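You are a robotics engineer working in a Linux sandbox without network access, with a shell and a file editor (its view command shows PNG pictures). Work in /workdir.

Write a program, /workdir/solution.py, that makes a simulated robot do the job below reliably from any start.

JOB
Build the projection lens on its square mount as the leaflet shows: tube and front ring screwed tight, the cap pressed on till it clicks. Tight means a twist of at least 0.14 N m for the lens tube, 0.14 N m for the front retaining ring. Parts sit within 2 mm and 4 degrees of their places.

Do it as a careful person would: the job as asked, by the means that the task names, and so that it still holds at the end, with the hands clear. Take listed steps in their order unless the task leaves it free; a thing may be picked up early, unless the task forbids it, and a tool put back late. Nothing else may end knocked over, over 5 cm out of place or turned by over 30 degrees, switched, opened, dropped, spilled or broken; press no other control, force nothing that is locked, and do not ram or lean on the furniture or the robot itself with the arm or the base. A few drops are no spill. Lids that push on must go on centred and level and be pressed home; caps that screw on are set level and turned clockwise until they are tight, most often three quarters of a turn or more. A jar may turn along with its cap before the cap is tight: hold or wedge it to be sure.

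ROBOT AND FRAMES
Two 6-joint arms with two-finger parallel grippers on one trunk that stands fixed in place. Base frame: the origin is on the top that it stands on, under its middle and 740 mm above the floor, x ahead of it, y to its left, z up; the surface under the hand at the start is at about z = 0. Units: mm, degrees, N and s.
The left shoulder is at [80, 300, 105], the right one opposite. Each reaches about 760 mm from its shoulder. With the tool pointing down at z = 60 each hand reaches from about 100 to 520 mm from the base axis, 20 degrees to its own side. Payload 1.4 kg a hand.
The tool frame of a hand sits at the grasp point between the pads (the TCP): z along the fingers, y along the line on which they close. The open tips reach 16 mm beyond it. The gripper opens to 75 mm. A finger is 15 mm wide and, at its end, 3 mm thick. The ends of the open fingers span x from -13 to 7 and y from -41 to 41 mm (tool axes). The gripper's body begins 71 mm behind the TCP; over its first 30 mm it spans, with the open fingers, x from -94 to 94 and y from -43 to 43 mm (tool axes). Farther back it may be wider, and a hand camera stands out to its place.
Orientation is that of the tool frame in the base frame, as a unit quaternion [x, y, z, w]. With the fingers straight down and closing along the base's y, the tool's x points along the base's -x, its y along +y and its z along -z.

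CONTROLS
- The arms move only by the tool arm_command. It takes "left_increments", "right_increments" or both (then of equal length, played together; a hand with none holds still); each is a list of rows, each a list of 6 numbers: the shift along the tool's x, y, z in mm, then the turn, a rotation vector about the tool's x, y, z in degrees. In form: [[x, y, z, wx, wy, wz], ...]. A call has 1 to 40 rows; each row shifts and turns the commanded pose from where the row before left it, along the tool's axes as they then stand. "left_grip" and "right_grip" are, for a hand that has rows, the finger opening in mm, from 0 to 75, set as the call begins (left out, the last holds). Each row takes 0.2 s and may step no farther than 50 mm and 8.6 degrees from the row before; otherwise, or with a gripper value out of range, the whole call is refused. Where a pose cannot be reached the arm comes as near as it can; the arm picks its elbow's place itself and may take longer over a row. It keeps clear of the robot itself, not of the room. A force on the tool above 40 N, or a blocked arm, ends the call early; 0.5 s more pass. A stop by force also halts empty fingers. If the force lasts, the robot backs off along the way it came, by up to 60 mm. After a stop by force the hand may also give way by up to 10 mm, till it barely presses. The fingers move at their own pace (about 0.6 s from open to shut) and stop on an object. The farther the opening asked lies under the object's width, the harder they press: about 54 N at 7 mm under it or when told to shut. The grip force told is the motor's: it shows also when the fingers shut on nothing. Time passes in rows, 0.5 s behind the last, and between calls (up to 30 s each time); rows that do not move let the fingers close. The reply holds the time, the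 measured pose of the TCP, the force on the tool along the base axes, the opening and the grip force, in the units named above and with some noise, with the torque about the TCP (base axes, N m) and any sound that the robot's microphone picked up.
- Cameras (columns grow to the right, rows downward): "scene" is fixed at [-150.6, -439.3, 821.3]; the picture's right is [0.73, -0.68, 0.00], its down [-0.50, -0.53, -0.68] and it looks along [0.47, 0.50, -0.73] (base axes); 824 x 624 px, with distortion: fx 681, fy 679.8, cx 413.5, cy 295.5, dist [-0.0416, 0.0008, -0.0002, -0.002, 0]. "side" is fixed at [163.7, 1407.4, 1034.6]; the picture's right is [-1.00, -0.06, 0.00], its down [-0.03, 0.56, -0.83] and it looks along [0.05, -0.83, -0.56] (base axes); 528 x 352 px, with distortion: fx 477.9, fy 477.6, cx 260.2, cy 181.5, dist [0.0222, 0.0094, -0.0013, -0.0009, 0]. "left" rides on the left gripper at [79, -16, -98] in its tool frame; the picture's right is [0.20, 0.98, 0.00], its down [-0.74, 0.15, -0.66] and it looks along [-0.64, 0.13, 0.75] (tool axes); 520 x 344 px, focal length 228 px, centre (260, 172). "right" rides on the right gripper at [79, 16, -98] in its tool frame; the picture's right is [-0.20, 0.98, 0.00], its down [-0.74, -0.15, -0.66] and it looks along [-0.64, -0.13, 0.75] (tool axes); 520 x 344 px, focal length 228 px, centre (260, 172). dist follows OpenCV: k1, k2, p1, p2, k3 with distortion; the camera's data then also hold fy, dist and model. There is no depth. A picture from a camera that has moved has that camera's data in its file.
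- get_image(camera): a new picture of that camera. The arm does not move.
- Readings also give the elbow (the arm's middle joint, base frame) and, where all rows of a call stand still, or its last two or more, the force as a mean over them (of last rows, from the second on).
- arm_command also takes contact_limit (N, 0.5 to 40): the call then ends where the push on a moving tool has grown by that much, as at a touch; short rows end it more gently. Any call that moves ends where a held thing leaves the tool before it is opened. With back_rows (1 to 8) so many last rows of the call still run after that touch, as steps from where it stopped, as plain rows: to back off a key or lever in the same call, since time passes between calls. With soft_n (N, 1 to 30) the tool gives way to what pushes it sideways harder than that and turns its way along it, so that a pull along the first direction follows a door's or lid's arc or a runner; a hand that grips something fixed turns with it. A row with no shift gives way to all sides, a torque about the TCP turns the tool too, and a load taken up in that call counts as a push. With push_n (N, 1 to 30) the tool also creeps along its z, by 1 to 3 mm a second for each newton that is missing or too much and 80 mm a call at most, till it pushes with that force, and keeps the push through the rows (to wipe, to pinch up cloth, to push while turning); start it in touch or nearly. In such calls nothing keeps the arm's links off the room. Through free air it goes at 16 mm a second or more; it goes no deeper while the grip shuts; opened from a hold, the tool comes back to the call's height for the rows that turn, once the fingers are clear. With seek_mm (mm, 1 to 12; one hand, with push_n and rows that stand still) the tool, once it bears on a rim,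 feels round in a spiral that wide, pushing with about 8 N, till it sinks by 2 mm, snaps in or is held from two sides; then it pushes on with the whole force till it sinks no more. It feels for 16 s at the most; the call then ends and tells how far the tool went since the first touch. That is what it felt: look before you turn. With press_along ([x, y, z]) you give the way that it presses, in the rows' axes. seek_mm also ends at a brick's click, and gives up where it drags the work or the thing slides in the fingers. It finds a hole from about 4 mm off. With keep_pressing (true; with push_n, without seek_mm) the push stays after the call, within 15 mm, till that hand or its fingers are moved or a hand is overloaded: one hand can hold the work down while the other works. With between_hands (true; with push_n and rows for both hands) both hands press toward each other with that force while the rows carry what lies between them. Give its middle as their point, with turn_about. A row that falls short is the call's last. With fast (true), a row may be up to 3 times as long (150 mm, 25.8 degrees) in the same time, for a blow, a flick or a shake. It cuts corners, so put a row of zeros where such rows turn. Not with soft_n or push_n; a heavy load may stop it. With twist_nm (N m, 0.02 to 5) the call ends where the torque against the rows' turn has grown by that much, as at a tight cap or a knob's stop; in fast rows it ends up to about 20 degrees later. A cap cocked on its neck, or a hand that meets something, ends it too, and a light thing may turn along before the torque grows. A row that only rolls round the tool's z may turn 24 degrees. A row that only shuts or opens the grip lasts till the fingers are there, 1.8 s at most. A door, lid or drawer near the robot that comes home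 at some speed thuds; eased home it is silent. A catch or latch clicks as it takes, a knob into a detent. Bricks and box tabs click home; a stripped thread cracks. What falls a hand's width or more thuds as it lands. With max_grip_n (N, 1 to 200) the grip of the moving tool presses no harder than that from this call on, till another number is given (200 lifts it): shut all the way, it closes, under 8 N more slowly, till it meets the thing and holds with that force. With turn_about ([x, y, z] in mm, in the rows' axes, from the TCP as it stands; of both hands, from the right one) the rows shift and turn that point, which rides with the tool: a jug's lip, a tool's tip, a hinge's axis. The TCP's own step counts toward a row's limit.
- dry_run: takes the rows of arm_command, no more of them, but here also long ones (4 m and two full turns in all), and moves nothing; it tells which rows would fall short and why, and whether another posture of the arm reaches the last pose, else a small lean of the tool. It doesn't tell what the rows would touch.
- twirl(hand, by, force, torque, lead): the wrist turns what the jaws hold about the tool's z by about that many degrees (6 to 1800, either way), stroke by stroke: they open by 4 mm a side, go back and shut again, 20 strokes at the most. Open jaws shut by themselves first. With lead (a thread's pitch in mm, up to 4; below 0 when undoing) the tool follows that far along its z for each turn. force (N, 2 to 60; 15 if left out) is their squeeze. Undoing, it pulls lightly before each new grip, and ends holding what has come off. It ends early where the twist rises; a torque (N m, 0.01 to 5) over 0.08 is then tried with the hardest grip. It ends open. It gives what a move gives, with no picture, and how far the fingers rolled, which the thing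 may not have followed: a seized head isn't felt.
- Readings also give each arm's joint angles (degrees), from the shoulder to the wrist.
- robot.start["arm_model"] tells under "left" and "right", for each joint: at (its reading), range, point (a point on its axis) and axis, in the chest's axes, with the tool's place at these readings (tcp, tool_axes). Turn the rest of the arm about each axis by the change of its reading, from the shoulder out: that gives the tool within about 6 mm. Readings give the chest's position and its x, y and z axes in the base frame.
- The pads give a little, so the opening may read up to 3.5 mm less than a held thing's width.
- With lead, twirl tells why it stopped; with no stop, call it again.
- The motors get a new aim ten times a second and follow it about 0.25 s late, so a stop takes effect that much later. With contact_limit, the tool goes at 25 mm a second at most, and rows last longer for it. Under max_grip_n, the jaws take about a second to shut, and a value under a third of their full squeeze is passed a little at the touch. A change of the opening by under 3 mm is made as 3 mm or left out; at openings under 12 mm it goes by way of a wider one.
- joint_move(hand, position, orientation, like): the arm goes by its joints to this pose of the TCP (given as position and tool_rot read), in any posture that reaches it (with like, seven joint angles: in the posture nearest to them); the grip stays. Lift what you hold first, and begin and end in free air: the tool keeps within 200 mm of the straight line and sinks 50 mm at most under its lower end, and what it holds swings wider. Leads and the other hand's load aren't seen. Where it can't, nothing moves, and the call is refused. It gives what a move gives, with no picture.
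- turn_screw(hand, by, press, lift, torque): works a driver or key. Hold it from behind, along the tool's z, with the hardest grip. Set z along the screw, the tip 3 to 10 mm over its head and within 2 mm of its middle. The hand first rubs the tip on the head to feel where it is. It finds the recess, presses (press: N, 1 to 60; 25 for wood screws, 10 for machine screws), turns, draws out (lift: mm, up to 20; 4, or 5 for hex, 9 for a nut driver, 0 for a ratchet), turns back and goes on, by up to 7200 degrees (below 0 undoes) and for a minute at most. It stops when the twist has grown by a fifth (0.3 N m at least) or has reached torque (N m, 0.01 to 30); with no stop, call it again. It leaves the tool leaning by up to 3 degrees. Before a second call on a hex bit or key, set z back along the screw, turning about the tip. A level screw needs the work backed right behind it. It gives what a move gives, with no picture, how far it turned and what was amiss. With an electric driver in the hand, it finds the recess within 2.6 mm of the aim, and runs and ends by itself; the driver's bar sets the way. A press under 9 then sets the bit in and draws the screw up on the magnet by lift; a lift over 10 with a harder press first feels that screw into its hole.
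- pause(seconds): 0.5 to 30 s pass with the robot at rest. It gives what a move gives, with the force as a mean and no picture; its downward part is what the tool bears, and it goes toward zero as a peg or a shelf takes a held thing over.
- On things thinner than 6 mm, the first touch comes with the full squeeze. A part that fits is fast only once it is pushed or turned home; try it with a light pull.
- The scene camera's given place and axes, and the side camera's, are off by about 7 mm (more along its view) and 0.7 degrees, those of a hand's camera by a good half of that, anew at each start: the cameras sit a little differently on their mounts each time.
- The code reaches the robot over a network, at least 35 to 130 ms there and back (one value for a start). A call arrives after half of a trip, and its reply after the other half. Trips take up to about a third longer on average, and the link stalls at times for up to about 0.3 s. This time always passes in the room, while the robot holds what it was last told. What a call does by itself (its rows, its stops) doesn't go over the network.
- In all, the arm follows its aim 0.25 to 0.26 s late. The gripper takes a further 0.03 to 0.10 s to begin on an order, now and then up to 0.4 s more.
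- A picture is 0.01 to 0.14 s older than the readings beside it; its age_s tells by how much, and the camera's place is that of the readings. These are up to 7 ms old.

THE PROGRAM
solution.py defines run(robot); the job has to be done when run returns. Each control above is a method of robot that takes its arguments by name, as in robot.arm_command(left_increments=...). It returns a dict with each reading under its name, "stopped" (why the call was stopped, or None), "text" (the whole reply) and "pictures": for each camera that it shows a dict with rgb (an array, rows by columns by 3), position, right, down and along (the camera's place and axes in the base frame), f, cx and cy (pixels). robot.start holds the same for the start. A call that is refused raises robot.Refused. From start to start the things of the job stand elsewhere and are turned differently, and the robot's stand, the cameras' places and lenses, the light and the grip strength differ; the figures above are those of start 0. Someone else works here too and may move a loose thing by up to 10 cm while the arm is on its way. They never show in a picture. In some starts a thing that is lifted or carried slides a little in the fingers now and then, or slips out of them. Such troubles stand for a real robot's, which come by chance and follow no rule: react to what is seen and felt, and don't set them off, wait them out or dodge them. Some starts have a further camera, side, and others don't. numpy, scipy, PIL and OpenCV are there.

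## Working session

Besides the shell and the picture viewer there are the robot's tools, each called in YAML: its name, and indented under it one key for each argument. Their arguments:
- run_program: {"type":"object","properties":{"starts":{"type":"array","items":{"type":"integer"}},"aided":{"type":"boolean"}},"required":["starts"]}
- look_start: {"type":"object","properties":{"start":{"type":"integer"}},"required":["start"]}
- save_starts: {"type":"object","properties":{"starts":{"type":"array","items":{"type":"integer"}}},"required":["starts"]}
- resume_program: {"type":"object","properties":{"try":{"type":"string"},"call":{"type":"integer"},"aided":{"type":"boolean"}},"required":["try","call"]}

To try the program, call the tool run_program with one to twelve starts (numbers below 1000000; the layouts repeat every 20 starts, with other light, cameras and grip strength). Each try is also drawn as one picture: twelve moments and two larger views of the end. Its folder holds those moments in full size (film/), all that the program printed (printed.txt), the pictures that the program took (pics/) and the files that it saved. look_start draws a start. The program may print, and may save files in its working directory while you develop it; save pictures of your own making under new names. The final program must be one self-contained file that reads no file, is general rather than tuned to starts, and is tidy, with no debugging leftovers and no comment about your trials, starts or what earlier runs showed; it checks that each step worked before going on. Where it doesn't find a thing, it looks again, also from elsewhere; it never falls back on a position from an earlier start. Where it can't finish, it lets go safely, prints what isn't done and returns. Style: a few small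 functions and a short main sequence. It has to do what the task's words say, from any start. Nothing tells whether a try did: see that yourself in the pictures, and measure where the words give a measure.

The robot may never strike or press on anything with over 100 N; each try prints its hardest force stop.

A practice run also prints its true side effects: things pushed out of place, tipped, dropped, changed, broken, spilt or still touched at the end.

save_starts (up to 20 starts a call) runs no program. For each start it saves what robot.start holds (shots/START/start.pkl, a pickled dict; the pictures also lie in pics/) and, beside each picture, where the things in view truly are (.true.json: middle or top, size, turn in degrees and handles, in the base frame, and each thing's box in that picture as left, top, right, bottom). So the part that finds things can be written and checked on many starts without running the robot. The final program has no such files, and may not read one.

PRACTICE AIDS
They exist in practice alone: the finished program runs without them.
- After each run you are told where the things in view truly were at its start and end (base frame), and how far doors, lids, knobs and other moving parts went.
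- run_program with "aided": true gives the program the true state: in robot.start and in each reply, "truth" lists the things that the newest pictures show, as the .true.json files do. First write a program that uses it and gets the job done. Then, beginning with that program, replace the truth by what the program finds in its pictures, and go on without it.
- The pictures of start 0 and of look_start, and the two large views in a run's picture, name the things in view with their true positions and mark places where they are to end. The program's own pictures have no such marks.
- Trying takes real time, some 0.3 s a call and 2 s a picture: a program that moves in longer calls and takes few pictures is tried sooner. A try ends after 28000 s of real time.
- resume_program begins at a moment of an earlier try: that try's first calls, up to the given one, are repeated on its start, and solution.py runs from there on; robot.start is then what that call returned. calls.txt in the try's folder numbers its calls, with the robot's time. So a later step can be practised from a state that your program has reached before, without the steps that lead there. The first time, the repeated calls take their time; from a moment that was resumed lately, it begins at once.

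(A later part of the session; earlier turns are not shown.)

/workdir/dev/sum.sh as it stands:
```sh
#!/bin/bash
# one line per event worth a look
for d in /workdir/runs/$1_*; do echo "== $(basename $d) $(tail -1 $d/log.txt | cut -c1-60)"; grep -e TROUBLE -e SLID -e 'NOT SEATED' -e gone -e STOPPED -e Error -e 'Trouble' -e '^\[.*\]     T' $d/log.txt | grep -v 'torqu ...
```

run_program:
  starts: [44,52,53,54,55,56,57,58,59,20,21,28]
  aided: true

```text
start 44: the program ran to its end; ended at 1083 s after 575 calls; force stops 0; side effects: none; picture: runs/032_start44/film.png
truly, at the start (base frame, mm): blue lens cell middle [327.0, 154.0, 8.0], turned -29.0 degrees; spacer ring middle [399.0, -302.0, 8.0], turned -97.0 degrees; gold lens cell middle [222.0, -341.0, 9.0], turned 151.0 degrees; aperture stop middle [380.0, -191.0, 7.0], turned 135.0 degrees; red lens cell middle [122.0, -114.0, 7.0], turned 45.0 degrees; ribbed grip ring middle [369.0, 67.0, 13.0], turned -74.0 degrees; lens tube middle [380.0, -543.0, 23.0], turned -93.0 degrees; front retaining ring middle [180.0, -426.0, 10.0], turned -117.0 degrees; orange dust cap middle [220.0, -40.0, 6.0], turned -70.0 degrees; lens leaflet middle [561.0, -288.0, 133.0], turned -99.0 degrees; square lens mount middle [280.0, -210.0, 16.0], turned -90.0 degrees; sealed lens paper pack middle [610.0, 180.0, 23.0], turned -85.0 degrees; rework bin middle [610.0, 570.0, 38.0], turned -90.0 degrees
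truly, at the end (base frame, mm): blue lens cell middle [281.0, -210.0, 27.0], turned -139.0 degrees; spacer ring middle [280.0, -210.0, 38.0], turned 30.0 degrees; gold lens cell middle [280.0, -210.0, 50.0], turned -170.0 degrees; aperture stop middle [280.0, -210.0, 61.0], turned 49.0 degrees; red lens cell middle [280.0, -210.0, 71.0], turned -6.0 degrees; ribbed grip ring middle [280.0, -210.0, 42.0], turned -125.0 degrees; lens tube middle [280.0, -210.0, 47.0], turned -51.0 degrees; front retaining ring middle [280.0, -210.0, 82.0], turned -45.0 degrees; orange dust cap middle [280.0, -210.0, 91.0], turned -107.0 degrees; square lens mount middle [280.0, -210.0, 16.0], turned -91.0 degrees; lens leaflet middle [561.0, -288.0, 133.0], turned -99.0 degrees; dust blower middle [615.0, -560.0, 66.0], turned -90.0 degrees; sealed lens paper pack middle [610.0, 180.0, 23.0], turned -85.0 degrees; rework bin middle [610.0, 570.0, 38.0], turned -90.0 degrees
The lens is built: tube and front ring are tight, and the cap has clicked.

start 52: the program ran to its end; ended at 1065 s after 534 calls; force stops 0; side effects: none; picture: runs/032_start52/film.png
truly, at the start (base frame, mm): blue lens cell middle [237.0, 160.0, 8.0], turned 81.0 degrees; spacer ring middle [347.0, -118.0, 8.0], turned -80.0 degrees; gold lens cell middle [162.0, -23.0, 9.0], turned 131.0 degrees; aperture stop middle [447.0, 120.0, 7.0], turned 81.0 degrees; red lens cell middle [383.0, 19.0, 7.0], turned 153.0 degrees; ribbed grip ring middle [382.0, 375.0, 13.0], turned -117.0 degrees; lens tube middle [444.0, -159.0, 32.0], turned -101.0 degrees; front retaining ring middle [265.0, -42.0, 10.0], turned -87.0 degrees; orange dust cap middle [374.0, 234.0, 6.0], turned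 -133.0 degrees; square lens mount middle [330.0, 140.0, 16.0], turned -90.0 degrees; lens leaflet middle [608.0, 121.0, 133.0], turned -85.0 degrees; dust blower middle [665.0, -210.0, 66.0], turned -90.0 degrees; sealed lens paper pack middle [660.0, 530.0, 23.0], turned -85.0 degrees
truly, at the end (base frame, mm): blue lens cell middle [330.0, 140.0, 27.0], turned 89.0 degrees; spacer ring middle [330.0, 140.0, 38.0], turned 50.0 degrees; gold lens cell middle [330.0, 140.0, 50.0], turned 171.0 degrees; aperture stop middle [330.0, 140.0, 61.0], turned 161.0 degrees; red lens cell middle [330.0, 140.0, 71.0], turned -172.0 degrees; ribbed grip ring middle [330.0, 140.0, 42.0], turned -154.0 degrees; lens tube middle [330.0, 140.0, 47.0], turned 3.0 degrees; front retaining ring middle [330.0, 140.0, 82.0], turned -59.0 degrees; orange dust cap middle [330.0, 140.0, 91.0], turned 178.0 degrees; square lens mount middle [330.0, 140.0, 16.0], turned -91.0 degrees; lens leaflet middle [608.0, 121.0, 133.0], turned -85.0 degrees
The lens is built: tube and front ring are tight, and the cap has clicked.

start 53: the program ran to its end; ended at 580 s after 405 calls; force stops 0; side effects: none; picture: runs/032_start53/film.png
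truly, at the start (base frame, mm): blue lens cell middle [362.0, -130.0, 8.0], turned -122.0 degrees; spacer ring middle [407.0, -196.0, 8.0], turned 150.0 degrees; gold lens cell middle [529.0, 236.0, 9.0], turned -102.0 degrees; aperture stop middle [398.0, 7.0, 7.0], turned 2.0 degrees; red lens cell middle [196.0, 189.0, 7.0], turned -100.0 degrees; ribbed grip ring middle [430.0, 213.0, 13.0], turned -95.0 degrees; lens tube middle [265.0, -332.0, 23.0], turned -51.0 degrees; front retaining ring middle [272.0, -221.0, 10.0], turned -16.0 degrees; orange dust cap middle [277.0, 29.0, 6.0], turned -127.0 degrees; square lens mount middle [330.0, -60.0, 16.0], turned -90.0 degrees; sealed lens paper pack middle [660.0, 330.0, 23.0], turned -85.0 degrees; lens leaflet middle [621.0, -89.0, 133.0], turned -82.0 degrees; dust blower middle [665.0, -410.0, 66.0], turned -90.0 degrees
truly, at the end (base frame, mm): blue lens cell middle [330.0, -60.0, 27.0], turned -19.0 degrees; spacer ring middle [330.0, -60.0, 38.0], turned 100.0 degrees; gold lens cell middle [329.0, -59.0, 50.0], turned 147.0 degrees; aperture stop middle [329.0, -60.0, 61.0], turned -30.0 degrees; red lens cell middle [329.0, -60.0, 71.0], turned -150.0 degrees; ribbed grip ring middle [430.0, 213.0, 13.0], turned -95.0 degrees; lens tube middle [305.0, -318.0, 23.0], turned -138.0 degrees; front retaining ring middle [272.0, -221.0, 10.0], turned -16.0 degrees; orange dust cap middle [277.0, 29.0, 6.0], turned -127.0 degrees; square lens mount middle [330.0, -60.0, 16.0], turned -90.0 degrees; sealed lens paper pack middle [660.0, 330.0, 23.0], turned -85.0 degrees; dust blower middle [665.0, -410.0, 66.0], turned -90.0 degrees; lens leaflet middle [621.0, -89.0, 133.0], turned -82.0 degrees
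Gave up, since the lens tube could not be put on. Not done: put on the lens tube, screw tight the lens tube, put on the ribbed grip ring, put on the front retaining ring, screw tight the front retaining ring, put on the orange dust cap, press home the orange dust cap.

start 54: the program ran to its end; ended at 1194 s after 600 calls; force stops 0; side effects: none; picture: runs/032_start54/film.png
truly, at the start (base frame, mm): blue lens cell middle [293.0, 391.0, 8.0], turned 57.0 degrees; spacer ring middle [438.0, -88.0, 8.0], turned -124.0 degrees; gold lens cell middle [346.0, 135.0, 9.0], turned 55.0 degrees; aperture stop middle [160.0, 96.0, 7.0], turned 15.0 degrees; red lens cell middle [451.0, 76.0, 7.0], turned -3.0 degrees; ribbed grip ring middle [218.0, 280.0, 13.0], turned -146.0 degrees; lens tube middle [364.0, -346.0, 23.0], turned 74.0 degrees; front retaining ring middle [324.0, -134.0, 10.0], turned -80.0 degrees; orange dust cap middle [406.0, 241.0, 6.0], turned -82.0 degrees; dust blower middle [665.0, -310.0, 66.0], turned -90.0 degrees; square lens mount middle [330.0, 40.0, 16.0], turned -90.0 degrees; sealed lens paper pack middle [660.0, 430.0, 23.0], turned -85.0 degrees; lens leaflet middle [604.0, 57.0, 133.0], turned -87.0 degrees
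truly, at the end (base frame, mm): blue lens cell middle [330.0, 40.0, 27.0], turned -8.0 degrees; spacer ring middle [329.0, 40.0, 38.0], turned -163.0 degrees; gold lens cell middle [330.0, 40.0, 50.0], turned 89.0 degrees; aperture stop middle [330.0, 40.0, 61.0], turned 38.0 degrees; red lens cell middle [330.0, 39.0, 71.0], turned 60.0 degrees; ribbed grip ring middle [329.0, 40.0, 42.0], turned 91.0 degrees; lens tube middle [330.0, 40.0, 47.0], turned -89.0 degrees; front retaining ring middle [330.0, 40.0, 82.0], turned 79.0 degrees; orange dust cap middle [330.0, 40.0, 91.0], turned -25.0 degrees; square lens mount middle [330.0, 40.0, 16.0], turned -91.0 degrees; sealed lens paper pack middle [660.0, 430.0, 23.0], turned -85.0 degrees; dust blower middle [665.0, -310.0, 66.0], turned -90.0 degrees
The lens is built: tube and front ring are tight, and the cap has clicked.

start 55: the program ran to its end; ended at 1137 s after 545 calls; force stops 0; side effects: none; picture: runs/032_start55/film.png
truly, at the start (base frame, mm): blue lens cell middle [260.0, 103.0, 8.0], turned -29.0 degrees; spacer ring middle [398.0, -182.0, 8.0], turned -89.0 degrees; gold lens cell middle [395.0, -89.0, 9.0], turned 95.0 degrees; aperture stop middle [396.0, -29.0, 7.0], turned -116.0 degrees; red lens cell middle [152.0, 98.0, 7.0], turned -25.0 degrees; ribbed grip ring middle [268.0, 287.0, 13.0], turned -95.0 degrees; lens tube middle [415.0, -279.0, 23.0], turned -162.0 degrees; front retaining ring middle [194.0, -79.0, 10.0], turned -86.0 degrees; orange dust cap middle [343.0, 198.0, 6.0], turned -122.0 degrees; dust blower middle [665.0, -310.0, 66.0], turned -90.0 degrees; square lens mount middle [330.0, 40.0, 16.0], turned -90.0 degrees; sealed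 lens paper pack middle [660.0, 430.0, 23.0], turned -85.0 degrees; lens leaflet middle [618.0, 6.0, 133.0], turned -92.0 degrees
truly, at the end (base frame, mm): blue lens cell middle [330.0, 39.0, 27.0], turned -28.0 degrees; spacer ring middle [330.0, 40.0, 38.0], turned -90.0 degrees; gold lens cell middle [330.0, 40.0, 50.0], turned -65.0 degrees; aperture stop middle [330.0, 40.0, 61.0], turned -90.0 degrees; red lens cell middle [330.0, 40.0, 71.0], turned -4.0 degrees; ribbed grip ring middle [330.0, 39.0, 42.0], turned 173.0 degrees; lens tube middle [330.0, 40.0, 47.0], turned 63.0 degrees; front retaining ring middle [330.0, 40.0, 82.0], turned -59.0 degrees; orange dust cap middle [330.0, 40.0, 91.0], turned -55.0 degrees; square lens mount middle [330.0, 40.0, 16.0], turned -90.0 degrees; sealed lens paper pack middle [660.0, 430.0, 23.0], turned -85.0 degrees; dust blower middle [665.0, -310.0, 66.0], turned -90.0 degrees
The lens is built: tube and front ring are tight, and the cap has clicked.

start 56: the program ran to its end; ended at 1097 s after 557 calls; force stops 0; side effects: none; picture: runs/032_start56/film.png
truly, at the start (base frame, mm): blue lens cell middle [124.0, -99.0, 8.0], turned -20.0 degrees; spacer ring middle [272.0, -165.0, 8.0], turned -88.0 degrees; gold lens cell middle [224.0, 345.0, 9.0], turned -94.0 degrees; aperture stop middle [332.0, -453.0, 7.0], turned -50.0 degrees; red lens cell middle [225.0, 127.0, 7.0], turned 85.0 degrees; ribbed grip ring middle [182.0, 213.0, 13.0], turned -54.0 degrees; lens tube middle [254.0, -338.0, 23.0], turned 82.0 degrees; front retaining ring middle [164.0, -218.0, 10.0], turned -127.0 degrees; orange dust cap middle [348.0, 6.0, 6.0], turned -132.0 degrees; sealed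 lens paper pack middle [560.0, 330.0, 23.0], turned -85.0 degrees; lens leaflet middle [525.0, -148.0, 133.0], turned -96.0 degrees; dust blower middle [565.0, -410.0, 66.0], turned -90.0 degrees; square lens mount middle [230.0, -60.0, 16.0], turned -90.0 degrees
truly, at the end (base frame, mm): blue lens cell middle [230.0, -60.0, 27.0], turned -37.0 degrees; spacer ring middle [230.0, -60.0, 38.0], turned -52.0 degrees; gold lens cell middle [230.0, -59.0, 50.0], turned 159.0 degrees; aperture stop middle [230.0, -60.0, 61.0], turned 117.0 degrees; red lens cell middle [230.0, -59.0, 71.0], turned 110.0 degrees; ribbed grip ring middle [230.0, -60.0, 42.0], turned -45.0 degrees; lens tube middle [230.0, -60.0, 47.0], turned -140.0 degrees; front retaining ring middle [230.0, -60.0, 82.0], turned -93.0 degrees; orange dust cap middle [230.0, -60.0, 91.0], turned 161.0 degrees; square lens mount middle [230.0, -60.0, 16.0], turned -91.0 degrees; sealed lens paper pack middle [560.0, 330.0, 23.0], turned -85.0 degrees; lens leaflet middle [525.0, -148.0, 133.0], turned -96.0 degrees; dust blower middle [565.0, -410.0, 66.0], turned -90.0 degrees
The lens is built: tube and front ring are tight, and the cap has clicked.

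start 57: the program ran to its end; ended at 1110 s after 560 calls; force stops 0; side effects: none; picture: runs/032_start57/film.png
truly, at the start (base frame, mm): blue lens cell middle [246.0, 170.0, 8.0], turned -28.0 degrees; spacer ring middle [421.0, -179.0, 8.0], turned -57.0 degrees; gold lens cell middle [315.0, 38.0, 9.0], turned 138.0 degrees; aperture stop middle [375.0, -389.0, 7.0], turned -120.0 degrees; red lens cell middle [159.0, -25.0, 7.0], turned 87.0 degrees; ribbed grip ring middle [379.0, 308.0, 13.0], turned -105.0 degrees; lens tube middle [236.0, -268.0, 32.0], turned -91.0 degrees; front retaining ring middle [306.0, -136.0, 10.0], turned -115.0 degrees; orange dust cap middle [416.0, 70.0, 6.0], turned 99.0 degrees; square lens mount middle [330.0, -60.0, 16.0], turned -90.0 degrees; sealed lens paper pack middle [660.0, 330.0, 23.0], turned -85.0 degrees; dust blower middle [665.0, -410.0, 66.0], turned -90.0 degrees; lens leaflet middle [611.0, -47.0, 133.0], turned -96.0 degrees
truly, at the end (base frame, mm): blue lens cell middle [330.0, -60.0, 27.0], turned 53.0 degrees; spacer ring middle [330.0, -60.0, 38.0], turned -123.0 degrees; gold lens cell middle [330.0, -60.0, 50.0], turned 126.0 degrees; aperture stop middle [330.0, -61.0, 61.0], turned -61.0 degrees; red lens cell middle [330.0, -61.0, 71.0], turned 56.0 degrees; ribbed grip ring middle [330.0, -60.0, 42.0], turned 144.0 degrees; lens tube middle [330.0, -60.0, 47.0], turned 30.0 degrees; front retaining ring middle [330.0, -60.0, 82.0], turned -2.0 degrees; orange dust cap middle [330.0, -60.0, 91.0], turned 78.0 degrees; square lens mount middle [330.0, -60.0, 16.0], turned -90.0 degrees; dust blower middle [665.0, -410.0, 66.0], turned -90.0 degrees; sealed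 lens paper pack middle [660.0, 330.0, 23.0], turned -85.0 degrees
The lens is built: tube and front ring are tight, and the cap has clicked.

start 58: the program ran to its end; ended at 1210 s after 596 calls; force stops 0; side effects: none; picture: runs/032_start58/film.png
truly, at the start (base frame, mm): blue lens cell middle [162.0, 196.0, 8.0], turned 110.0 degrees; spacer ring middle [321.0, -101.0, 8.0], turned 172.0 degrees; gold lens cell middle [250.0, 66.0, 9.0], turned -160.0 degrees; aperture stop middle [294.0, -218.0, 7.0], turned -152.0 degrees; red lens cell middle [345.0, 1.0, 7.0], turned -93.0 degrees; ribbed grip ring middle [352.0, 368.0, 13.0], turned 141.0 degrees; lens tube middle [320.0, -301.0, 23.0], turned -106.0 degrees; front retaining ring middle [212.0, -99.0, 10.0], turned -126.0 degrees; orange dust cap middle [257.0, 217.0, 6.0], turned 59.0 degrees; dust blower middle [615.0, -360.0, 66.0], turned -90.0 degrees; sealed lens paper pack middle [610.0, 380.0, 23.0], turned -85.0 degrees; lens leaflet middle [561.0, -11.0, 133.0], turned -80.0 degrees; square lens mount middle [280.0, -10.0, 16.0], turned -90.0 degrees
truly, at the end (base frame, mm): blue lens cell middle [280.0, -10.0, 27.0], turned -178.0 degrees; spacer ring middle [280.0, -10.0, 38.0], turned 152.0 degrees; gold lens cell middle [280.0, -10.0, 50.0], turned 176.0 degrees; aperture stop middle [280.0, -10.0, 61.0], turned -147.0 degrees; red lens cell middle [280.0, -10.0, 71.0], turned -37.0 degrees; ribbed grip ring middle [280.0, -10.0, 42.0], turned -47.0 degrees; lens tube middle [280.0, -10.0, 47.0], turned -40.0 degrees; front retaining ring middle [280.0, -10.0, 82.0], turned -126.0 degrees; orange dust cap middle [280.0, -10.0, 91.0], turned 23.0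 degrees; square lens mount middle [280.0, -10.0, 16.0], turned -91.0 degrees; sealed lens paper pack middle [610.0, 380.0, 23.0], turned -85.0 degrees; dust blower middle [615.0, -360.0, 66.0], turned -90.0 degrees
The lens is built: tube and front ring are tight, and the cap has clicked.

start 59: the program ran to its end; ended at 3025 s after 1881 calls; force stops 0; side effects: none; picture: runs/032_start59/film.png
truly, at the start (base frame, mm): blue lens cell middle [145.0, -182.0, 8.0], turned -10.0 degrees; spacer ring middle [265.0, -262.0, 8.0], turned -128.0 degrees; gold lens cell middle [92.0, 60.0, 9.0], turned 138.0 degrees; aperture stop middle [366.0, -131.0, 7.0], turned -108.0 degrees; red lens cell middle [338.0, -284.0, 7.0], turned 95.0 degrees; ribbed grip ring middle [233.0, 95.0, 13.0], turned 168.0 degrees; lens tube middle [293.0, -460.0, 32.0], turned -115.0 degrees; front retaining ring middle [183.0, -243.0, 10.0], turned -92.0 degrees; orange dust cap middle [394.0, -43.0, 6.0], turned 48.0 degrees; square lens mount middle [280.0, -160.0, 16.0], turned -90.0 degrees; lens leaflet middle [573.0, -158.0, 133.0], turned -95.0 degrees; sealed lens paper pack middle [610.0, 230.0, 23.0], turned -85.0 degrees; rework bin middle [610.0, 620.0, 38.0], turned -90.0 degrees
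truly, at the end (base frame, mm): blue lens cell middle [280.0, -160.0, 27.0], turned -15.0 degrees; spacer ring middle [280.0, -160.0, 38.0], turned -104.0 degrees; gold lens cell middle [280.0, -160.0, 51.0], turned 75.0 degrees; aperture stop middle [298.0, -141.0, 32.0], turned 125.0 degrees; red lens cell middle [361.0, -192.0, 7.0], turned 90.0 degrees; ribbed grip ring middle [233.0, 95.0, 13.0], turned 168.0 degrees; lens tube middle [323.0, 44.0, 32.0], turned 71.0 degrees; front retaining ring middle [183.0, -243.0, 10.0], turned -92.0 degrees; orange dust cap middle [394.0, -43.0, 6.0], turned 48.0 degrees; square lens mount middle [280.0, -160.0, 16.0], turned -90.0 degrees; lens leaflet middle [573.0, -158.0, 133.0], turned -95.0 degrees; sealed lens paper pack middle [610.0, 230.0, 23.0], turned -85.0 degrees; dust blower middle [615.0, -510.0, 66.0], turned -90.0 degrees
Gave up, since the aperture stop could not be put on. Not done: put on the lens tube, screw tight the lens tube, put on the ribbed grip ring, put on the front retaining ring, screw tight the front retaining ring, put on the orange dust cap, press home the orange dust cap.

start 20: the program ran to its end; ended at 1076 s after 537 calls; force stops 0; side effects: none; picture: runs/032_start20/film.png
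truly, at the start (base frame, mm): blue lens cell middle [406.0, 75.0, 8.0], turned -148.0 degrees; spacer ring middle [382.0, -163.0, 8.0], turned -123.0 degrees; gold lens cell middle [208.0, 210.0, 9.0], turned -142.0 degrees; aperture stop middle [314.0, -61.0, 7.0], turned 142.0 degrees; red lens cell middle [251.0, 42.0, 7.0], turned -166.0 degrees; ribbed grip ring middle [210.0, 370.0, 13.0], turned 163.0 degrees; lens tube middle [393.0, -332.0, 23.0], turned 89.0 degrees; front retaining ring middle [380.0, -57.0, 10.0], turned -85.0 degrees; orange dust cap middle [392.0, 311.0, 6.0], turned 161.0 degrees; square lens mount middle [330.0, 40.0, 16.0], turned -90.0 degrees; dust blower middle [665.0, -310.0, 66.0], turned -90.0 degrees; sealed lens paper pack middle [660.0, 430.0, 23.0], turned -85.0 degrees; lens leaflet middle [627.0, 60.0, 133.0], turned -97.0 degrees
truly, at the end (base frame, mm): blue lens cell middle [330.0, 40.0, 27.0], turned 172.0 degrees; spacer ring middle [330.0, 40.0, 38.0], turned -41.0 degrees; gold lens cell middle [330.0, 40.0, 50.0], turned -157.0 degrees; aperture stop middle [330.0, 40.0, 61.0], turned 122.0 degrees; red lens cell middle [330.0, 40.0, 71.0], turned -53.0 degrees; ribbed grip ring middle [330.0, 40.0, 42.0], turned -10.0 degrees; lens tube middle [330.0, 40.0, 47.0], turned 45.0 degrees; front retaining ring middle [330.0, 40.0, 82.0], turned -96.0 degrees; orange dust cap middle [330.0, 40.0, 91.0], turned 115.0 degrees; square lens mount middle [330.0, 40.0, 16.0], turned -91.0 degrees; sealed lens paper pack middle [660.0, 430.0, 23.0], turned -85.0 degrees; dust blower middle [665.0, -310.0, 66.0], turned -90.0 degrees
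The lens is built: tube and front ring are tight, and the cap has clicked.

start 21: the program ran to its end; ended at 452 s after 272 calls; force stops 0; side effects: none; picture: runs/032_start21/film.png
truly, at the start (base frame, mm): blue lens cell middle [230.0, 81.0, 8.0], turned 81.0 degrees; spacer ring middle [414.0, -169.0, 8.0], turned -96.0 degrees; gold lens cell middle [167.0, -119.0, 9.0], turned -109.0 degrees; aperture stop middle [360.0, -36.0, 7.0], turned -2.0 degrees; red lens cell middle [201.0, -10.0, 7.0], turned 163.0 degrees; ribbed grip ring middle [393.0, 352.0, 13.0], turned 40.0 degrees; lens tube middle [238.0, -203.0, 23.0], turned -105.0 degrees; front retaining ring middle [251.0, -101.0, 10.0], turned -61.0 degrees; orange dust cap middle [293.0, 165.0, 6.0], turned -110.0 degrees; dust blower middle [665.0, -310.0, 66.0], turned -90.0 degrees; square lens mount middle [330.0, 40.0, 16.0], turned -90.0 degrees; sealed lens paper pack middle [660.0, 430.0, 23.0], turned -85.0 degrees; lens leaflet middle [610.0, 59.0, 133.0], turned -88.0 degrees
truly, at the end (base frame, mm): blue lens cell middle [330.0, 40.0, 27.0], turned 89.0 degrees; spacer ring middle [330.0, 40.0, 38.0], turned -99.0 degrees; gold lens cell middle [329.0, 40.0, 50.0], turned -70.0 degrees; aperture stop middle [330.0, 40.0, 61.0], turned 17.0 degrees; red lens cell middle [330.0, 40.0, 71.0], turned -176.0 degrees; ribbed grip ring middle [393.0, 352.0, 13.0], turned 40.0 degrees; lens tube middle [238.0, -203.0, 23.0], turned -105.0 degrees; front retaining ring middle [251.0, -101.0, 10.0], turned -61.0 degrees; orange dust cap middle [293.0, 165.0, 6.0], turned -110.0 degrees; square lens mount middle [330.0, 40.0, 16.0], turned -90.0 degrees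; dust blower middle [665.0, -310.0, 66.0], turned -90.0 degrees; sealed lens paper pack middle [660.0, 430.0, 23.0], turned -85.0 degrees
Gave up, since a place is out of reach. Not done: put on the lens tube, screw tight the lens tube, put on the ribbed grip ring, put on the front retaining ring, screw tight the front retaining ring, put on the orange dust cap, press home the orange dust cap.

start 28: the program ran to its end; ended at 1198 s after 608 calls; force stops 0; side effects: none; picture: runs/032_start28/film.png
truly, at the start (base frame, mm): blue lens cell middle [266.0, -51.0, 8.0], turned 168.0 degrees; spacer ring middle [394.0, -34.0, 8.0], turned -64.0 degrees; gold lens cell middle [149.0, 10.0, 9.0], turned 34.0 degrees; aperture stop middle [209.0, 10.0, 7.0], turned -94.0 degrees; red lens cell middle [451.0, -122.0, 7.0], turned 16.0 degrees; ribbed grip ring middle [378.0, 354.0, 13.0], turned -59.0 degrees; lens tube middle [221.0, -169.0, 23.0], turned 149.0 degrees; front retaining ring middle [306.0, -138.0, 10.0], turned -92.0 degrees; orange dust cap middle [279.0, 192.0, 6.0], turned 139.0 degrees; dust blower middle [665.0, -310.0, 66.0], turned -90.0 degrees; square lens mount middle [330.0, 40.0, 16.0], turned -90.0 degrees; sealed lens paper pack middle [660.0, 430.0, 23.0], turned -85.0 degrees; lens leaflet middle [623.0, 48.0, 133.0], turned -96.0 degrees
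truly, at the end (base frame, mm): blue lens cell middle [330.0, 40.0, 27.0], turned -168.0 degrees; spacer ring middle [330.0, 40.0, 38.0], turned -47.0 degrees; gold lens cell middle [330.0, 40.0, 50.0], turned 33.0 degrees; aperture stop middle [330.0, 40.0, 61.0], turned -77.0 degrees; red lens cell middle [330.0, 40.0, 71.0], turned 74.0 degrees; ribbed grip ring middle [330.0, 40.0, 42.0], turned -117.0 degrees; lens tube middle [330.0, 40.0, 47.0], turned 74.0 degrees; front retaining ring middle [330.0, 40.0, 82.0], turned -70.0 degrees; orange dust cap middle [330.0, 40.0, 91.0], turned 125.0 degrees; square lens mount middle [330.0, 40.0, 16.0], turned -91.0 degrees; dust blower middle [665.0, -310.0, 66.0], turned -90.0 degrees; sealed lens paper pack middle [660.0, 430.0, 23.0], turned -85.0 degrees
The lens is built: tube and front ring are tight, and the cap has clicked.
```

```bash
cd /workdir && bash dev/sum.sh 032 200 | head -120
```

```text
== 032_start20 [537 p83 1076s] END
== 032_start21 [272 p61 452s] END
[256 p60 439s]   gone T[ -92.  -243.    -8.5] 94 -105.0
[256 p60 439s] TROUBLE a place is out of reach
[257 p61 439s]     T[ -92.  -243.    -8.5] 94 -105.0
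[260 p61 442s] TROUBLE a place is out of reach
[263 p61 445s] TROUBLE a place is out of reach
[266 p61 447s] TROUBLE a place is out of reach
== 032_start28 [608 p99 1198s] END
[434 p72 835s] TROUBLE a pose is out of reach
[435 p73 835s]     T[ -23. -178.    0.] 0 -92.0
[437 p73 838s] STOPPED stopped in row 10 (left hand): the held thing left the tool; the commanded pose is now the measured one
[449 p75 866s]   gone T[ -87. -116.    0.] 0 -94.0
[496 p90 943s] STOPPED stopped in row 9 (left hand): the held thing left the tool; the commanded pose is now the measured one
[496 p90 943s] TROUBLE stopped in row 9 (left hand): the held thing left the tool; the commanded pose is now the measured one
[497 p91 943s]     T[ 0.  0. 76.] 0 -70.0
== 032_start44 [575 p86 1083s] END
[279 p54 414s]   gone T[  52.  -312.    -8.5] 94 151.0
== 032_start52 [534 p94 1065s] END
== 032_start53 [405 p76 580s] END
[322 p60 495s] TROUBLE a place is out of reach
[323 p61 495s]     T[ -25.  -258.    -8.5] 94 -138.0
[332 p62 506s] TROUBLE a place is out of reach
[333 p63 506s]     T[ -25.  -258.    -8.5] 94 -138.0
[342 p64 516s] TROUBLE a place is out of reach
[343 p65 516s]     T[ -25.  -258.    -8.5] 94 -138.0
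[352 p66 526s] TROUBLE a place is out of reach
[353 p67 526s]     T[ -25.  -258.    -8.5] 94 -138.0
[362 p68 535s] TROUBLE a place is out of reach
[363 p69 535s]     T[ -25.  -258.    -8.5] 94 -138.0
[372 p70 545s] TROUBLE a place is out of reach
[373 p71 545s]     T[ -25.  -258.    -8.5] 94 -138.0
[382 p72 555s] TROUBLE a place is out of reach
[383 p73 555s]     T[ -25.  -258.    -8.5] 94 -138.0
[392 p74 564s] TROUBLE a place is out of reach
[393 p75 564s]     T[ -25.  -258.    -8.5] 94 -138.0
== 032_start54 [600 p94 1194s] END
== 032_start55 [545 p87 1137s] END
== 032_start56 [557 p90 1097s] END
== 032_start57 [560 p91 1110s] END
== 032_start58 [596 p93 1210s] END
== 032_start59 [1881 p829 3025s] END
[230 p54 360s]   SLID 0.2
[235 p55 380s]   SLID 0.36
[235 p55 380s] TROUBLE the lens tube sits badly in the fingers
[236 p56 380s]     T[ 0.  -2.  77.5] 7 43.0
[256 p57 408s]   NOT SEATED red lens cell 0.3 [-6.98 -0.33 69.25] 10.37
[258 p58 412s]   NOT SEATED aperture stop 0.56 [-4.86 -2.65 57.47] 5.88
[532 p193 857s] TROUBLE the aperture stop was not found within reach
[533 p194 857s]     T[17.  19.  25.5] 85 126.0
[539 p195 864s]   NOT SEATED aperture stop 0.5 [-5.35 -1.9  59.82] 18.53
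[814 p330 1311s] TROUBLE the aperture stop was not found within reach
[815 p331 1311s]     T[17.  19.  25.5] 85 126.0
[821 p332 1318s]   NOT SEATED aperture stop 0.47 [-5.12 -3.25 59.85] 18.6
[1096 p467 1763s] TROUBLE the aperture stop was not found within reach
[1097 p468 1763s]     T[17.  19.  25.5] 85 126.0
[1103 p469 1769s]   NOT SEATED aperture stop 0.53 [-5.09 -2.49 60.14] 17.76
[1378 p604 2214s] TROUBLE the aperture stop was not found within reach
[1379 p605 2214s]     T[17.  19.  25.5] 85 126.0
[1385 p606 2221s]   NOT SEATED aperture stop 0.5 [-5.69  4.86 57.16] 15.95
[1451 p633 2336s] TROUBLE the fingers did not close on the aperture stop
[1452 p634 2336s]     T[18.  19.  25.5] 90 125.0
[1459 p635 2344s]   NOT SEATED aperture stop 0.49 [-4.64  4.84 59.72] 14.53
[1525 p662 2458s] TROUBLE the fingers did not close on the aperture stop
[1526 p663 2458s]     T[18.  19.  25.5] 90 125.0
[1533 p664 2466s]   NOT SEATED aperture stop 0.45 [-4.79  4.8  59.84] 12.95
[1814 p800 2923s]   gone T[18.  19.  25.5] 90 125.0
[1814 p800 2923s] TROUBLE the aperture stop was not found within reach
[1815 p801 2923s]     T[18.  19.  25.5] 90 125.0
[1822 p802 2934s]   NOT SEATED aperture stop 0.51 [-3.5   5.6  57.53] 12.9
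```

```bash
cd /workdir && grep -v -e '   step' -e desc -e travel runs/032_start21/log.txt | tail -30 | cut -c1-220; echo; grep -v -e '   step' -e desc -e travel runs/032_start53/log.txt | tail -70 | cut -c1-220
```

```text
[178 p47 325s]   plate 0.79 [ 0.22 -0.17  0.26] seen [-1.09  0.53 56.25] yaw 0.0
[186 p47 332s]   height 0.91 [-0.22  0.46  1.6 ]
[187 p48 332s]   down T[ 0.  -1.  43.5] 2 -71.0
[191 p49 335s]   after gold lens cell 0.95 [-0.33 -0.02 -0.08] 0.94 2.48 True T[-1.   0.  42.5] 0 -70.0
[192 p49 335s] plan aperture stop left [385.74 -24.19   0.68] False roll -15.0 lean 0.0 None
[195 p50 343s]   look 1.0 [-7.13  0.02  1.12] [0.01 0.01 0.06] T[ 30.  -76.    0.5] 0 -2.0
[200 p50 354s]   grip 33.4 [-0.58 -0.92 -2.68]
[204 p51 362s]   held 33.4 0.53 [ 0.58 -0.01 18.82] [ 1.43  0.13 -1.44] [ 0.01 -1.79  0.  ] T[-1.   2.  74.5] 1 17.0
[206 p52 367s]   held 33.4 0.53 [ 2.02  0.12 17.38] [ 0.76 -0.06 -0.82] [ 0.01 -0.9   0.  ] T[ 1.  -1.  69.5] 1 17.0
[206 p52 367s]   plate 0.81 [-0.32  0.23  0.12] seen [-0.33  0.08 71.32] yaw 0.0
[215 p52 375s]   height 1.88 [-2.12  1.77  2.88]
[216 p53 375s]   down T[-1.   0.  56.5] 4 17.0
[220 p54 378s]   after aperture stop 0.94 [-0.28 -0.22 -0.97] 0.94 2.37 True T[-1.   0.  55.5] 0 17.0
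[221 p54 378s] plan red lens cell left [222.35  -1.63   3.7 ] False roll 0.0 lean 0.0 None
[224 p55 386s]   look 0.94 [-2.78  1.67 -2.05] [0.02 0.02 0.08] T[-129.  -50.    0.] 0 163.0
[230 p55 397s]   grip 33.4 [-0.45  1.01 -1.03]
[235 p56 411s]   held 33.4 0.57 [-1.19  0.   21.46] [0.33 0.43 0.27] [ 0.06  1.49 -0.  ] T[-1.  0. 85.] 0 -176.0
[237 p57 416s]   held 33.4 0.53 [-0.85  0.43 21.73] [-0.09  0.01  0.12] [ 0.03  0.18 -0.  ] T[-1.  1. 77.] 1 -176.0
[237 p57 416s]   plate 0.83 [ 0.58 -0.04 -0.18] seen [-1.14  1.35 77.53] yaw 0.0
[245 p57 423s]   height -0.45 [ 0.35  0.29 -0.15]
[246 p58 423s]   down T[ 0.  0. 64.] 0 -176.0
[250 p59 426s]   after red lens cell 0.77 [ 0.22 -0.23  0.16] 0.78 2.12 True T[ 0.  0. 64.] 0 -176.0
[253 p59 430s] plan lens tube right [ 271.38 -166.01   28.21] True roll 62.65 lean 47.0 [161.7   14.37  36.21]
[256 p60 439s]   gone T[ -92.  -243.    -8.5] 94 -105.0
[256 p60 439s] TROUBLE a place is out of reach
[257 p61 439s]     T[ -92.  -243.    -8.5] 94 -105.0
[260 p61 442s] TROUBLE a place is out of reach
[263 p61 445s] TROUBLE a place is out of reach
[266 p61 447s] TROUBLE a place is out of reach
[272 p61 452s] END

[141 p43 241s]   grip 33.3 [ 0.08 -0.64 -1.23]
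[154 p43 264s]   put -0.09 [180.02  45.04   1.22]
[156 p43 269s] plan gold lens cell right [180.02  45.04   1.22] False roll 0.0 lean 0.0 None
[159 p44 279s]   look 0.91 [1.14 6.08 3.21] [0.01 0.   0.02] T[-151.   123.     0.5] 0 178.0
[165 p44 290s]   grip 33.3 [-0.24 -0.16 -0.49]
[169 p45 299s]   held 33.3 0.61 [-0.23 -0.02 25.01] [-0.62 -0.18  0.75] [-0.06  0.38  0.  ] T[ 0.   0.  66.5] 1 148.0
[171 p46 304s]   held 33.3 0.66 [-0.86 -0.2  25.75] [-0.52 -0.19  0.59] [-0.05 -0.29 -0.  ] T[ 0.   0.  55.5] 1 148.0
[171 p46 304s]   plate 0.83 [-0.18  0.01  0.08] seen [ 0.07  0.38 55.86] yaw 0.0
[179 p46 311s]   height -0.64 [-0.05 -0.02 -0.25]
[180 p47 311s]   down T[ 0.   0.  42.5] 0 147.0
[184 p48 315s]   after gold lens cell 0.92 [-0.18 -0.41  0.05] 0.91 1.37 True T[ 0.   0.  42.5] 0 147.0
[185 p48 315s] plan aperture stop right [399.48  -2.94  -4.46] False roll 30.56 lean 10.0 None
[188 p49 322s]   look 1.0 [ 2.06 -0.51  3.94] [-0.02  0.01  0.05] T[68.  67.   0.5] 0 2.0
[194 p49 334s]   grip 33.3 [-0.45  0.39 -1.31]
[198 p50 344s]   held 33.3 0.77 [ 1.57 -0.02 20.03] [ 0.38 -0.56 -0.56] [-0.05  0.8   0.  ] T[-3.  -2.  76.5] 0 -29.0
[200 p51 349s]   held 33.3 0.72 [ 1.95 -0.58 19.47] [ 0.18 -0.   -0.2 ] [-0.02  0.13  0.  ] T[-2.  -1.  71.5] 1 -29.0
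[200 p51 349s]   plate 0.85 [ 0.35  0.48 -0.17] seen [-0.65 -0.32 70.71] yaw 0.0
[209 p51 356s]   height 0.93 [-0.12  0.39  1.42]
[210 p52 356s]   down T[-2.   0.  57.5] 1 -29.0
[214 p53 360s]   after aperture stop 0.88 [-0.21  0.78 -0.58] 0.94 1.3 True T[ 0.   1.  55.5] 0 -29.0
[217 p53 364s] plan red lens cell left [199.95 182.9    2.19] False roll 0.0 lean 0.0 [180.    45.01  22.5 ]
[220 p54 372s]   look 0.96 [-4.51 -5.63 -1.37] [0.01 0.03 0.12] T[-134.  249.    0.] 0 -100.0
[225 p54 382s]   grip 33.3 [-0.97  0.91  0.01]
[238 p54 399s]   put 1.44 [180.77  43.69   0.01]
[240 p54 403s] plan red lens cell right [180.77  43.69   0.01] False roll 0.0 lean 0.0 None
[243 p55 413s]   look 0.96 [2.36 2.95 3.75] [ 0.    0.01 -0.08] T[-149.  118.    0.] 0 -119.0
[249 p55 424s]   grip 33.0 [-0.54 -1.14 -2.18]
[254 p56 438s]   held 33.0 0.59 [-1.29 -0.06 20.31] [-0.48 -0.33  0.67] [-0.05 -0.33  0.  ] T[ 1.  0. 86.] 1 -150.0
[256 p57 444s]   held 33.0 0.57 [-1.78 -0.39 20.98] [-0.47 -0.09  0.44] [-0.03  0.39  0.  ] T[-1.  0. 78.] 0 -149.0
[256 p57 444s]   plate 0.81 [-0.25 -0.23  0.04] seen [-0.    0.4  77.49] yaw 0.0
[264 p57 450s]   height -1.01 [-0.03 -0.89 -0.61]
[265 p58 450s]   down T[-2.  0. 64.] 1 -150.0
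[269 p59 454s]   after red lens cell 0.81 [-1.09 -0.2  -0.11] 0.8 2.66 True T[-1.  0. 64.] 0 -150.0
[298 p59 458s] plan lens tube right [ 244.01 -320.21   20.31] True roll -38.35 lean 0.0 [ 304.22 -334.4    34.92]
[301 p60 466s]   look 0.96 [-0.78  0.88  0.04] [ 0.08 -0.02  0.34] T[ -65.  -272.    -8.5] 94 -51.0
[308 p60 478s]   grip 41.2 [ 0.68 -0.04 -0.29]
[320 p60 495s]   put -3.18 [ 310.69 -298.62   25.66]
[322 p60 495s] plan lens tube right [ 310.69 -298.62   25.66] True roll 87.89 lean 47.0 [ 303.47 -338.63   36.2 ]
[322 p60 495s] TROUBLE a place is out of reach
[323 p61 495s]     T[ -25.  -258.    -8.5] 94 -138.0
[330 p62 506s]   after red lens cell 0.85 [-1.64 -0.25  0.12] 0.83 2.26 True T[-1.  0. 64.] 0 -150.0
[332 p62 506s] plan lens tube right [ 310.69 -298.62   25.66] True roll 87.89 lean 47.0 [ 303.47 -338.63   36.2 ]
[332 p62 506s] TROUBLE a place is out of reach
[333 p63 506s]     T[ -25.  -258.    -8.5] 94 -138.0
[340 p64 516s]   after red lens cell 0.86 [-1.53 -0.35  0.19] 0.84 0.16 True T[-1.  0. 64.] 0 -150.0
[342 p64 516s] plan lens tube right [ 310.69 -298.62   25.66] True roll 87.89 lean 47.0 [ 303.47 -338.63   36.2 ]
[342 p64 516s] TROUBLE a place is out of reach
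[343 p65 516s]     T[ -25.  -258.    -8.5] 94 -138.0
[350 p66 526s]   after red lens cell 0.81 [-1.47 -0.38 -0.01] 0.79 0.94 True T[-1.  0. 64.] 0 -150.0
[352 p66 526s] plan lens tube right [ 310.69 -298.62   25.66] True roll 87.89 lean 47.0 [ 303.47 -338.63   36.2 ]
[352 p66 526s] TROUBLE a place is out of reach
[353 p67 526s]     T[ -25.  -258.    -8.5] 94 -138.0
[360 p68 535s]   after red lens cell 0.84 [-1.63 -0.4   0.09] 0.81 1.25 True T[-1.  0. 64.] 0 -150.0
[362 p68 535s] plan lens tube right [ 310.69 -298.62   25.66] True roll 87.89 lean 47.0 [ 303.47 -338.63   36.2 ]
[362 p68 535s] TROUBLE a place is out of reach
[363 p69 535s]     T[ -25.  -258.    -8.5] 94 -138.0
[370 p70 545s]   after red lens cell 0.81 [-1.44 -0.52  0.15] 0.77 0.15 True T[-1.  0. 64.] 0 -150.0
[372 p70 545s] plan lens tube right [ 310.69 -298.62   25.66] True roll 87.89 lean 47.0 [ 303.47 -338.63   36.2 ]
[372 p70 545s] TROUBLE a place is out of reach
[373 p71 545s]     T[ -25.  -258.    -8.5] 94 -138.0
[380 p72 555s]   after red lens cell 0.8 [-1.55 -0.58  0.1 ] 0.82 0.67 True T[-1.  0. 64.] 0 -150.0
[382 p72 555s] plan lens tube right [ 310.69 -298.62   25.66] True roll 87.89 lean 47.0 [ 303.47 -338.63   36.2 ]
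[382 p72 555s] TROUBLE a place is out of reach
[383 p73 555s]     T[ -25.  -258.    -8.5] 94 -138.0
[390 p74 564s]   after red lens cell 0.81 [-1.39 -0.44 -0.03] 0.82 1.54 True T[-1.  0. 64.] 0 -150.0
[392 p74 564s] plan lens tube right [ 310.69 -298.62   25.66] True roll 87.89 lean 47.0 [ 303.47 -338.63   36.2 ]
[392 p74 564s] TROUBLE a place is out of reach
[393 p75 564s]     T[ -25.  -258.    -8.5] 94 -138.0
[400 p76 574s]   after red lens cell 0.81 [-1.56 -0.48  0.05] 0.82 0.81 True T[-1.  0. 64.] 0 -150.0
[405 p76 580s] END
```

```bash
cd /workdir && grep -v -e desc runs/032_start59/log.txt | sed -n '1,400p' | awk -F'[][ ]' '$2>=195 && $2<=262' | cut -c1-220; echo; grep -v -e desc runs/032_start28/log.txt | awk -F'[][ ]' '$2>=420 && $2<=520' | cut -c1-220
```

```text
[202 p48 296s]   height -0.2 [-0.49  0.48  0.29]
[203 p49 296s]   down T[-1.  0. 64.] 0 124.0
[205 p49 298s]   travel right 100 [ 281.43 -163.    120.5 ]
[207 p50 299s]   after red lens cell 0.76 [-0.56  0.18  0.04] 0.8 1.5 True T[-1.  0. 64.] 0 124.0
[208 p50 299s] plan lens tube right [ 298.01 -467.22   -4.98] False roll 0.0 lean 0.0 None
[208 p50 299s]   travel right 100 [ 298.08 -467.16   98.02]
[211 p51 308s]   look 0.9 [-2.18  2.88  3.73] [-0.27  0.05  0.94] T[  13.  -300.     0.5] 0 -115.0
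[218 p51 319s]   grip 40.9 [-0.53  0.31 -0.84]
[219 p51 320s]   travel right 139 [ 280.85 -163.25  135.66]
[224 p52 339s]   held 40.7 0.25 [-0.61 -0.09 39.16] [-1.35 -0.14  1.12] [-0.05 -2.35 -0.  ] T[-4.  -5.  78.5] 0 -47.0
[228 p53 354s]   held 40.7 0.27 [-1.96 -0.23 40.28] [ 1.24 -0.11  0.38] [ 0.08 -0.13 -0.  ] T[-5.  -2.  61.5] 15 -47.0
[230 p54 360s]   SLID 0.2
[230 p54 360s]   held 40.7 0.39 [-0.72 -0.34 40.66] [-10.69   0.     6.62] [ -0.07 -10.04   0.01] T[ 2.   2.  67.5] 17 -47.0
[230 p54 360s]   travel right 151 [ 281.62 -163.95  137.13]
[235 p55 380s]   SLID 0.36
[235 p55 380s]   held 40.7 0.62 [-11.41  -0.33  47.28] [-4.11  0.06  8.35] [ 0.15 -8.82 -0.01] T[ 0.  -2.  77.5] 7 43.0
[235 p55 380s] TROUBLE the lens tube sits badly in the fingers
[236 p56 380s]     T[ 0.  -2.  77.5] 7 43.0
[241 p56 382s]   travel right 163 [275.29 -26.67  71.47]
[251 p56 397s]   put 2.21 [280. -30.   0.]
[254 p56 406s]   travel right 100 [ 281.43 -163.    124.5 ]
[256 p57 408s]   after red lens cell 0.26 [-4.2   1.33 -0.17] 0.3 18.29 False T[ 81. -32.   0.] 0 90.0
[256 p57 408s]   NOT SEATED red lens cell 0.3 [-6.98 -0.33 69.25] 10.37
[258 p58 412s]   after aperture stop 0.33 [-1.04  2.43 -0.04] 0.51 25.33 False T[17.  19.  25.5] 85 126.0
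[258 p58 412s]   NOT SEATED aperture stop 0.56 [-4.86 -2.65 57.47] 5.88

[420 p70 800s]   down T[ 0.  0. 65.] 1 -117.0
[422 p70 802s]   travel left 100 [339.11  43.07 134.5 ]
[424 p71 804s]   after ribbed grip ring 0.59 [-0.92  0.6   0.54] 0.57 0.86 True T[ 0.  0. 29.] 0 -118.0
[425 p71 804s] plan front retaining ring left [ 315.24 -136.24   -6.47] False roll 0.0 lean 10.0 None
[425 p71 804s]   travel left 100 [ 310.19 -127.6    53.35]
[429 p72 816s]   look 0.89 [ 2.27 -1.1  10.41] [-0.06  0.02  0.14] T[ -24. -178.    0.] 0 -92.0
[434 p72 835s]   grip 46.8 [-3.49  6.62  4.64]
[434 p72 835s] TROUBLE a pose is out of reach
[435 p73 835s]     T[ -23. -178.    0.] 0 -92.0
[436 p73 835s]   travel left 79 [200.18 -21.77  40.47]
[437 p73 838s] STOPPED stopped in row 10 (left hand): the held thing left the tool; the commanded pose is now the measured one
[437 p73 838s] TEXT ['stopped in row 10 (left hand): the held thing left the tool; the commanded pose is now the measured one']
[442 p73 846s]   travel left 100 [339.11  43.07 138.  ]
[445 p74 850s] plan front retaining ring left [ 317.81 -137.17    3.95] False roll -104.77 lean 10.0 None
[445 p74 850s]   travel left 100 [ 315.8  -137.71   63.76]
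[449 p75 866s]   gone T[ -87. -116.    0.] 0 -94.0
[480 p89 911s] plan front retaining ring left [251.13 -72.9   -6.66] False roll 0.0 lean 0.0 None
[480 p89 911s]   travel left 100 [251.13 -72.88  53.34]
[484 p90 926s]   look 0.94 [ 1.51 -1.44 10.02] [-0.02  0.02  0.12] T[ -87. -116.    0.] 0 -94.0
[494 p90 939s]   grip 47.6 [ 0.8  -0.14 -1.84]
[495 p90 940s]   travel left 127 [339.5   42.74 116.66]
[496 p90 943s] STOPPED stopped in row 9 (left hand): the held thing left the tool; the commanded pose is now the measured one
[496 p90 943s] TEXT ['stopped in row 9 (left hand): the held thing left the tool; the commanded pose is now the measured one']
[496 p90 943s] TROUBLE stopped in row 9 (left hand): the held thing left the tool; the commanded pose is now the measured one
[497 p91 943s]     T[ 0.  0. 76.] 0 -70.0
[502 p91 950s]   travel left 100 [339.11  43.07 138.  ]
[504 p92 953s]   after front retaining ring 0.76 [-0.14  0.29  1.04] 0.84 10.87 True T[ 0.  0. 76.] 0 -70.0
[504 p92 953s]   travel left 136 [339.11  43.07 123.  ]
[509 p92 978s]   stroke 179.15 0.14 47.9 [ 1.39 -1.36 -0.34]
[515 p92 1000s]   stroke 358.1 0.12 47.9 [-0.26 -2.06  2.22]
```

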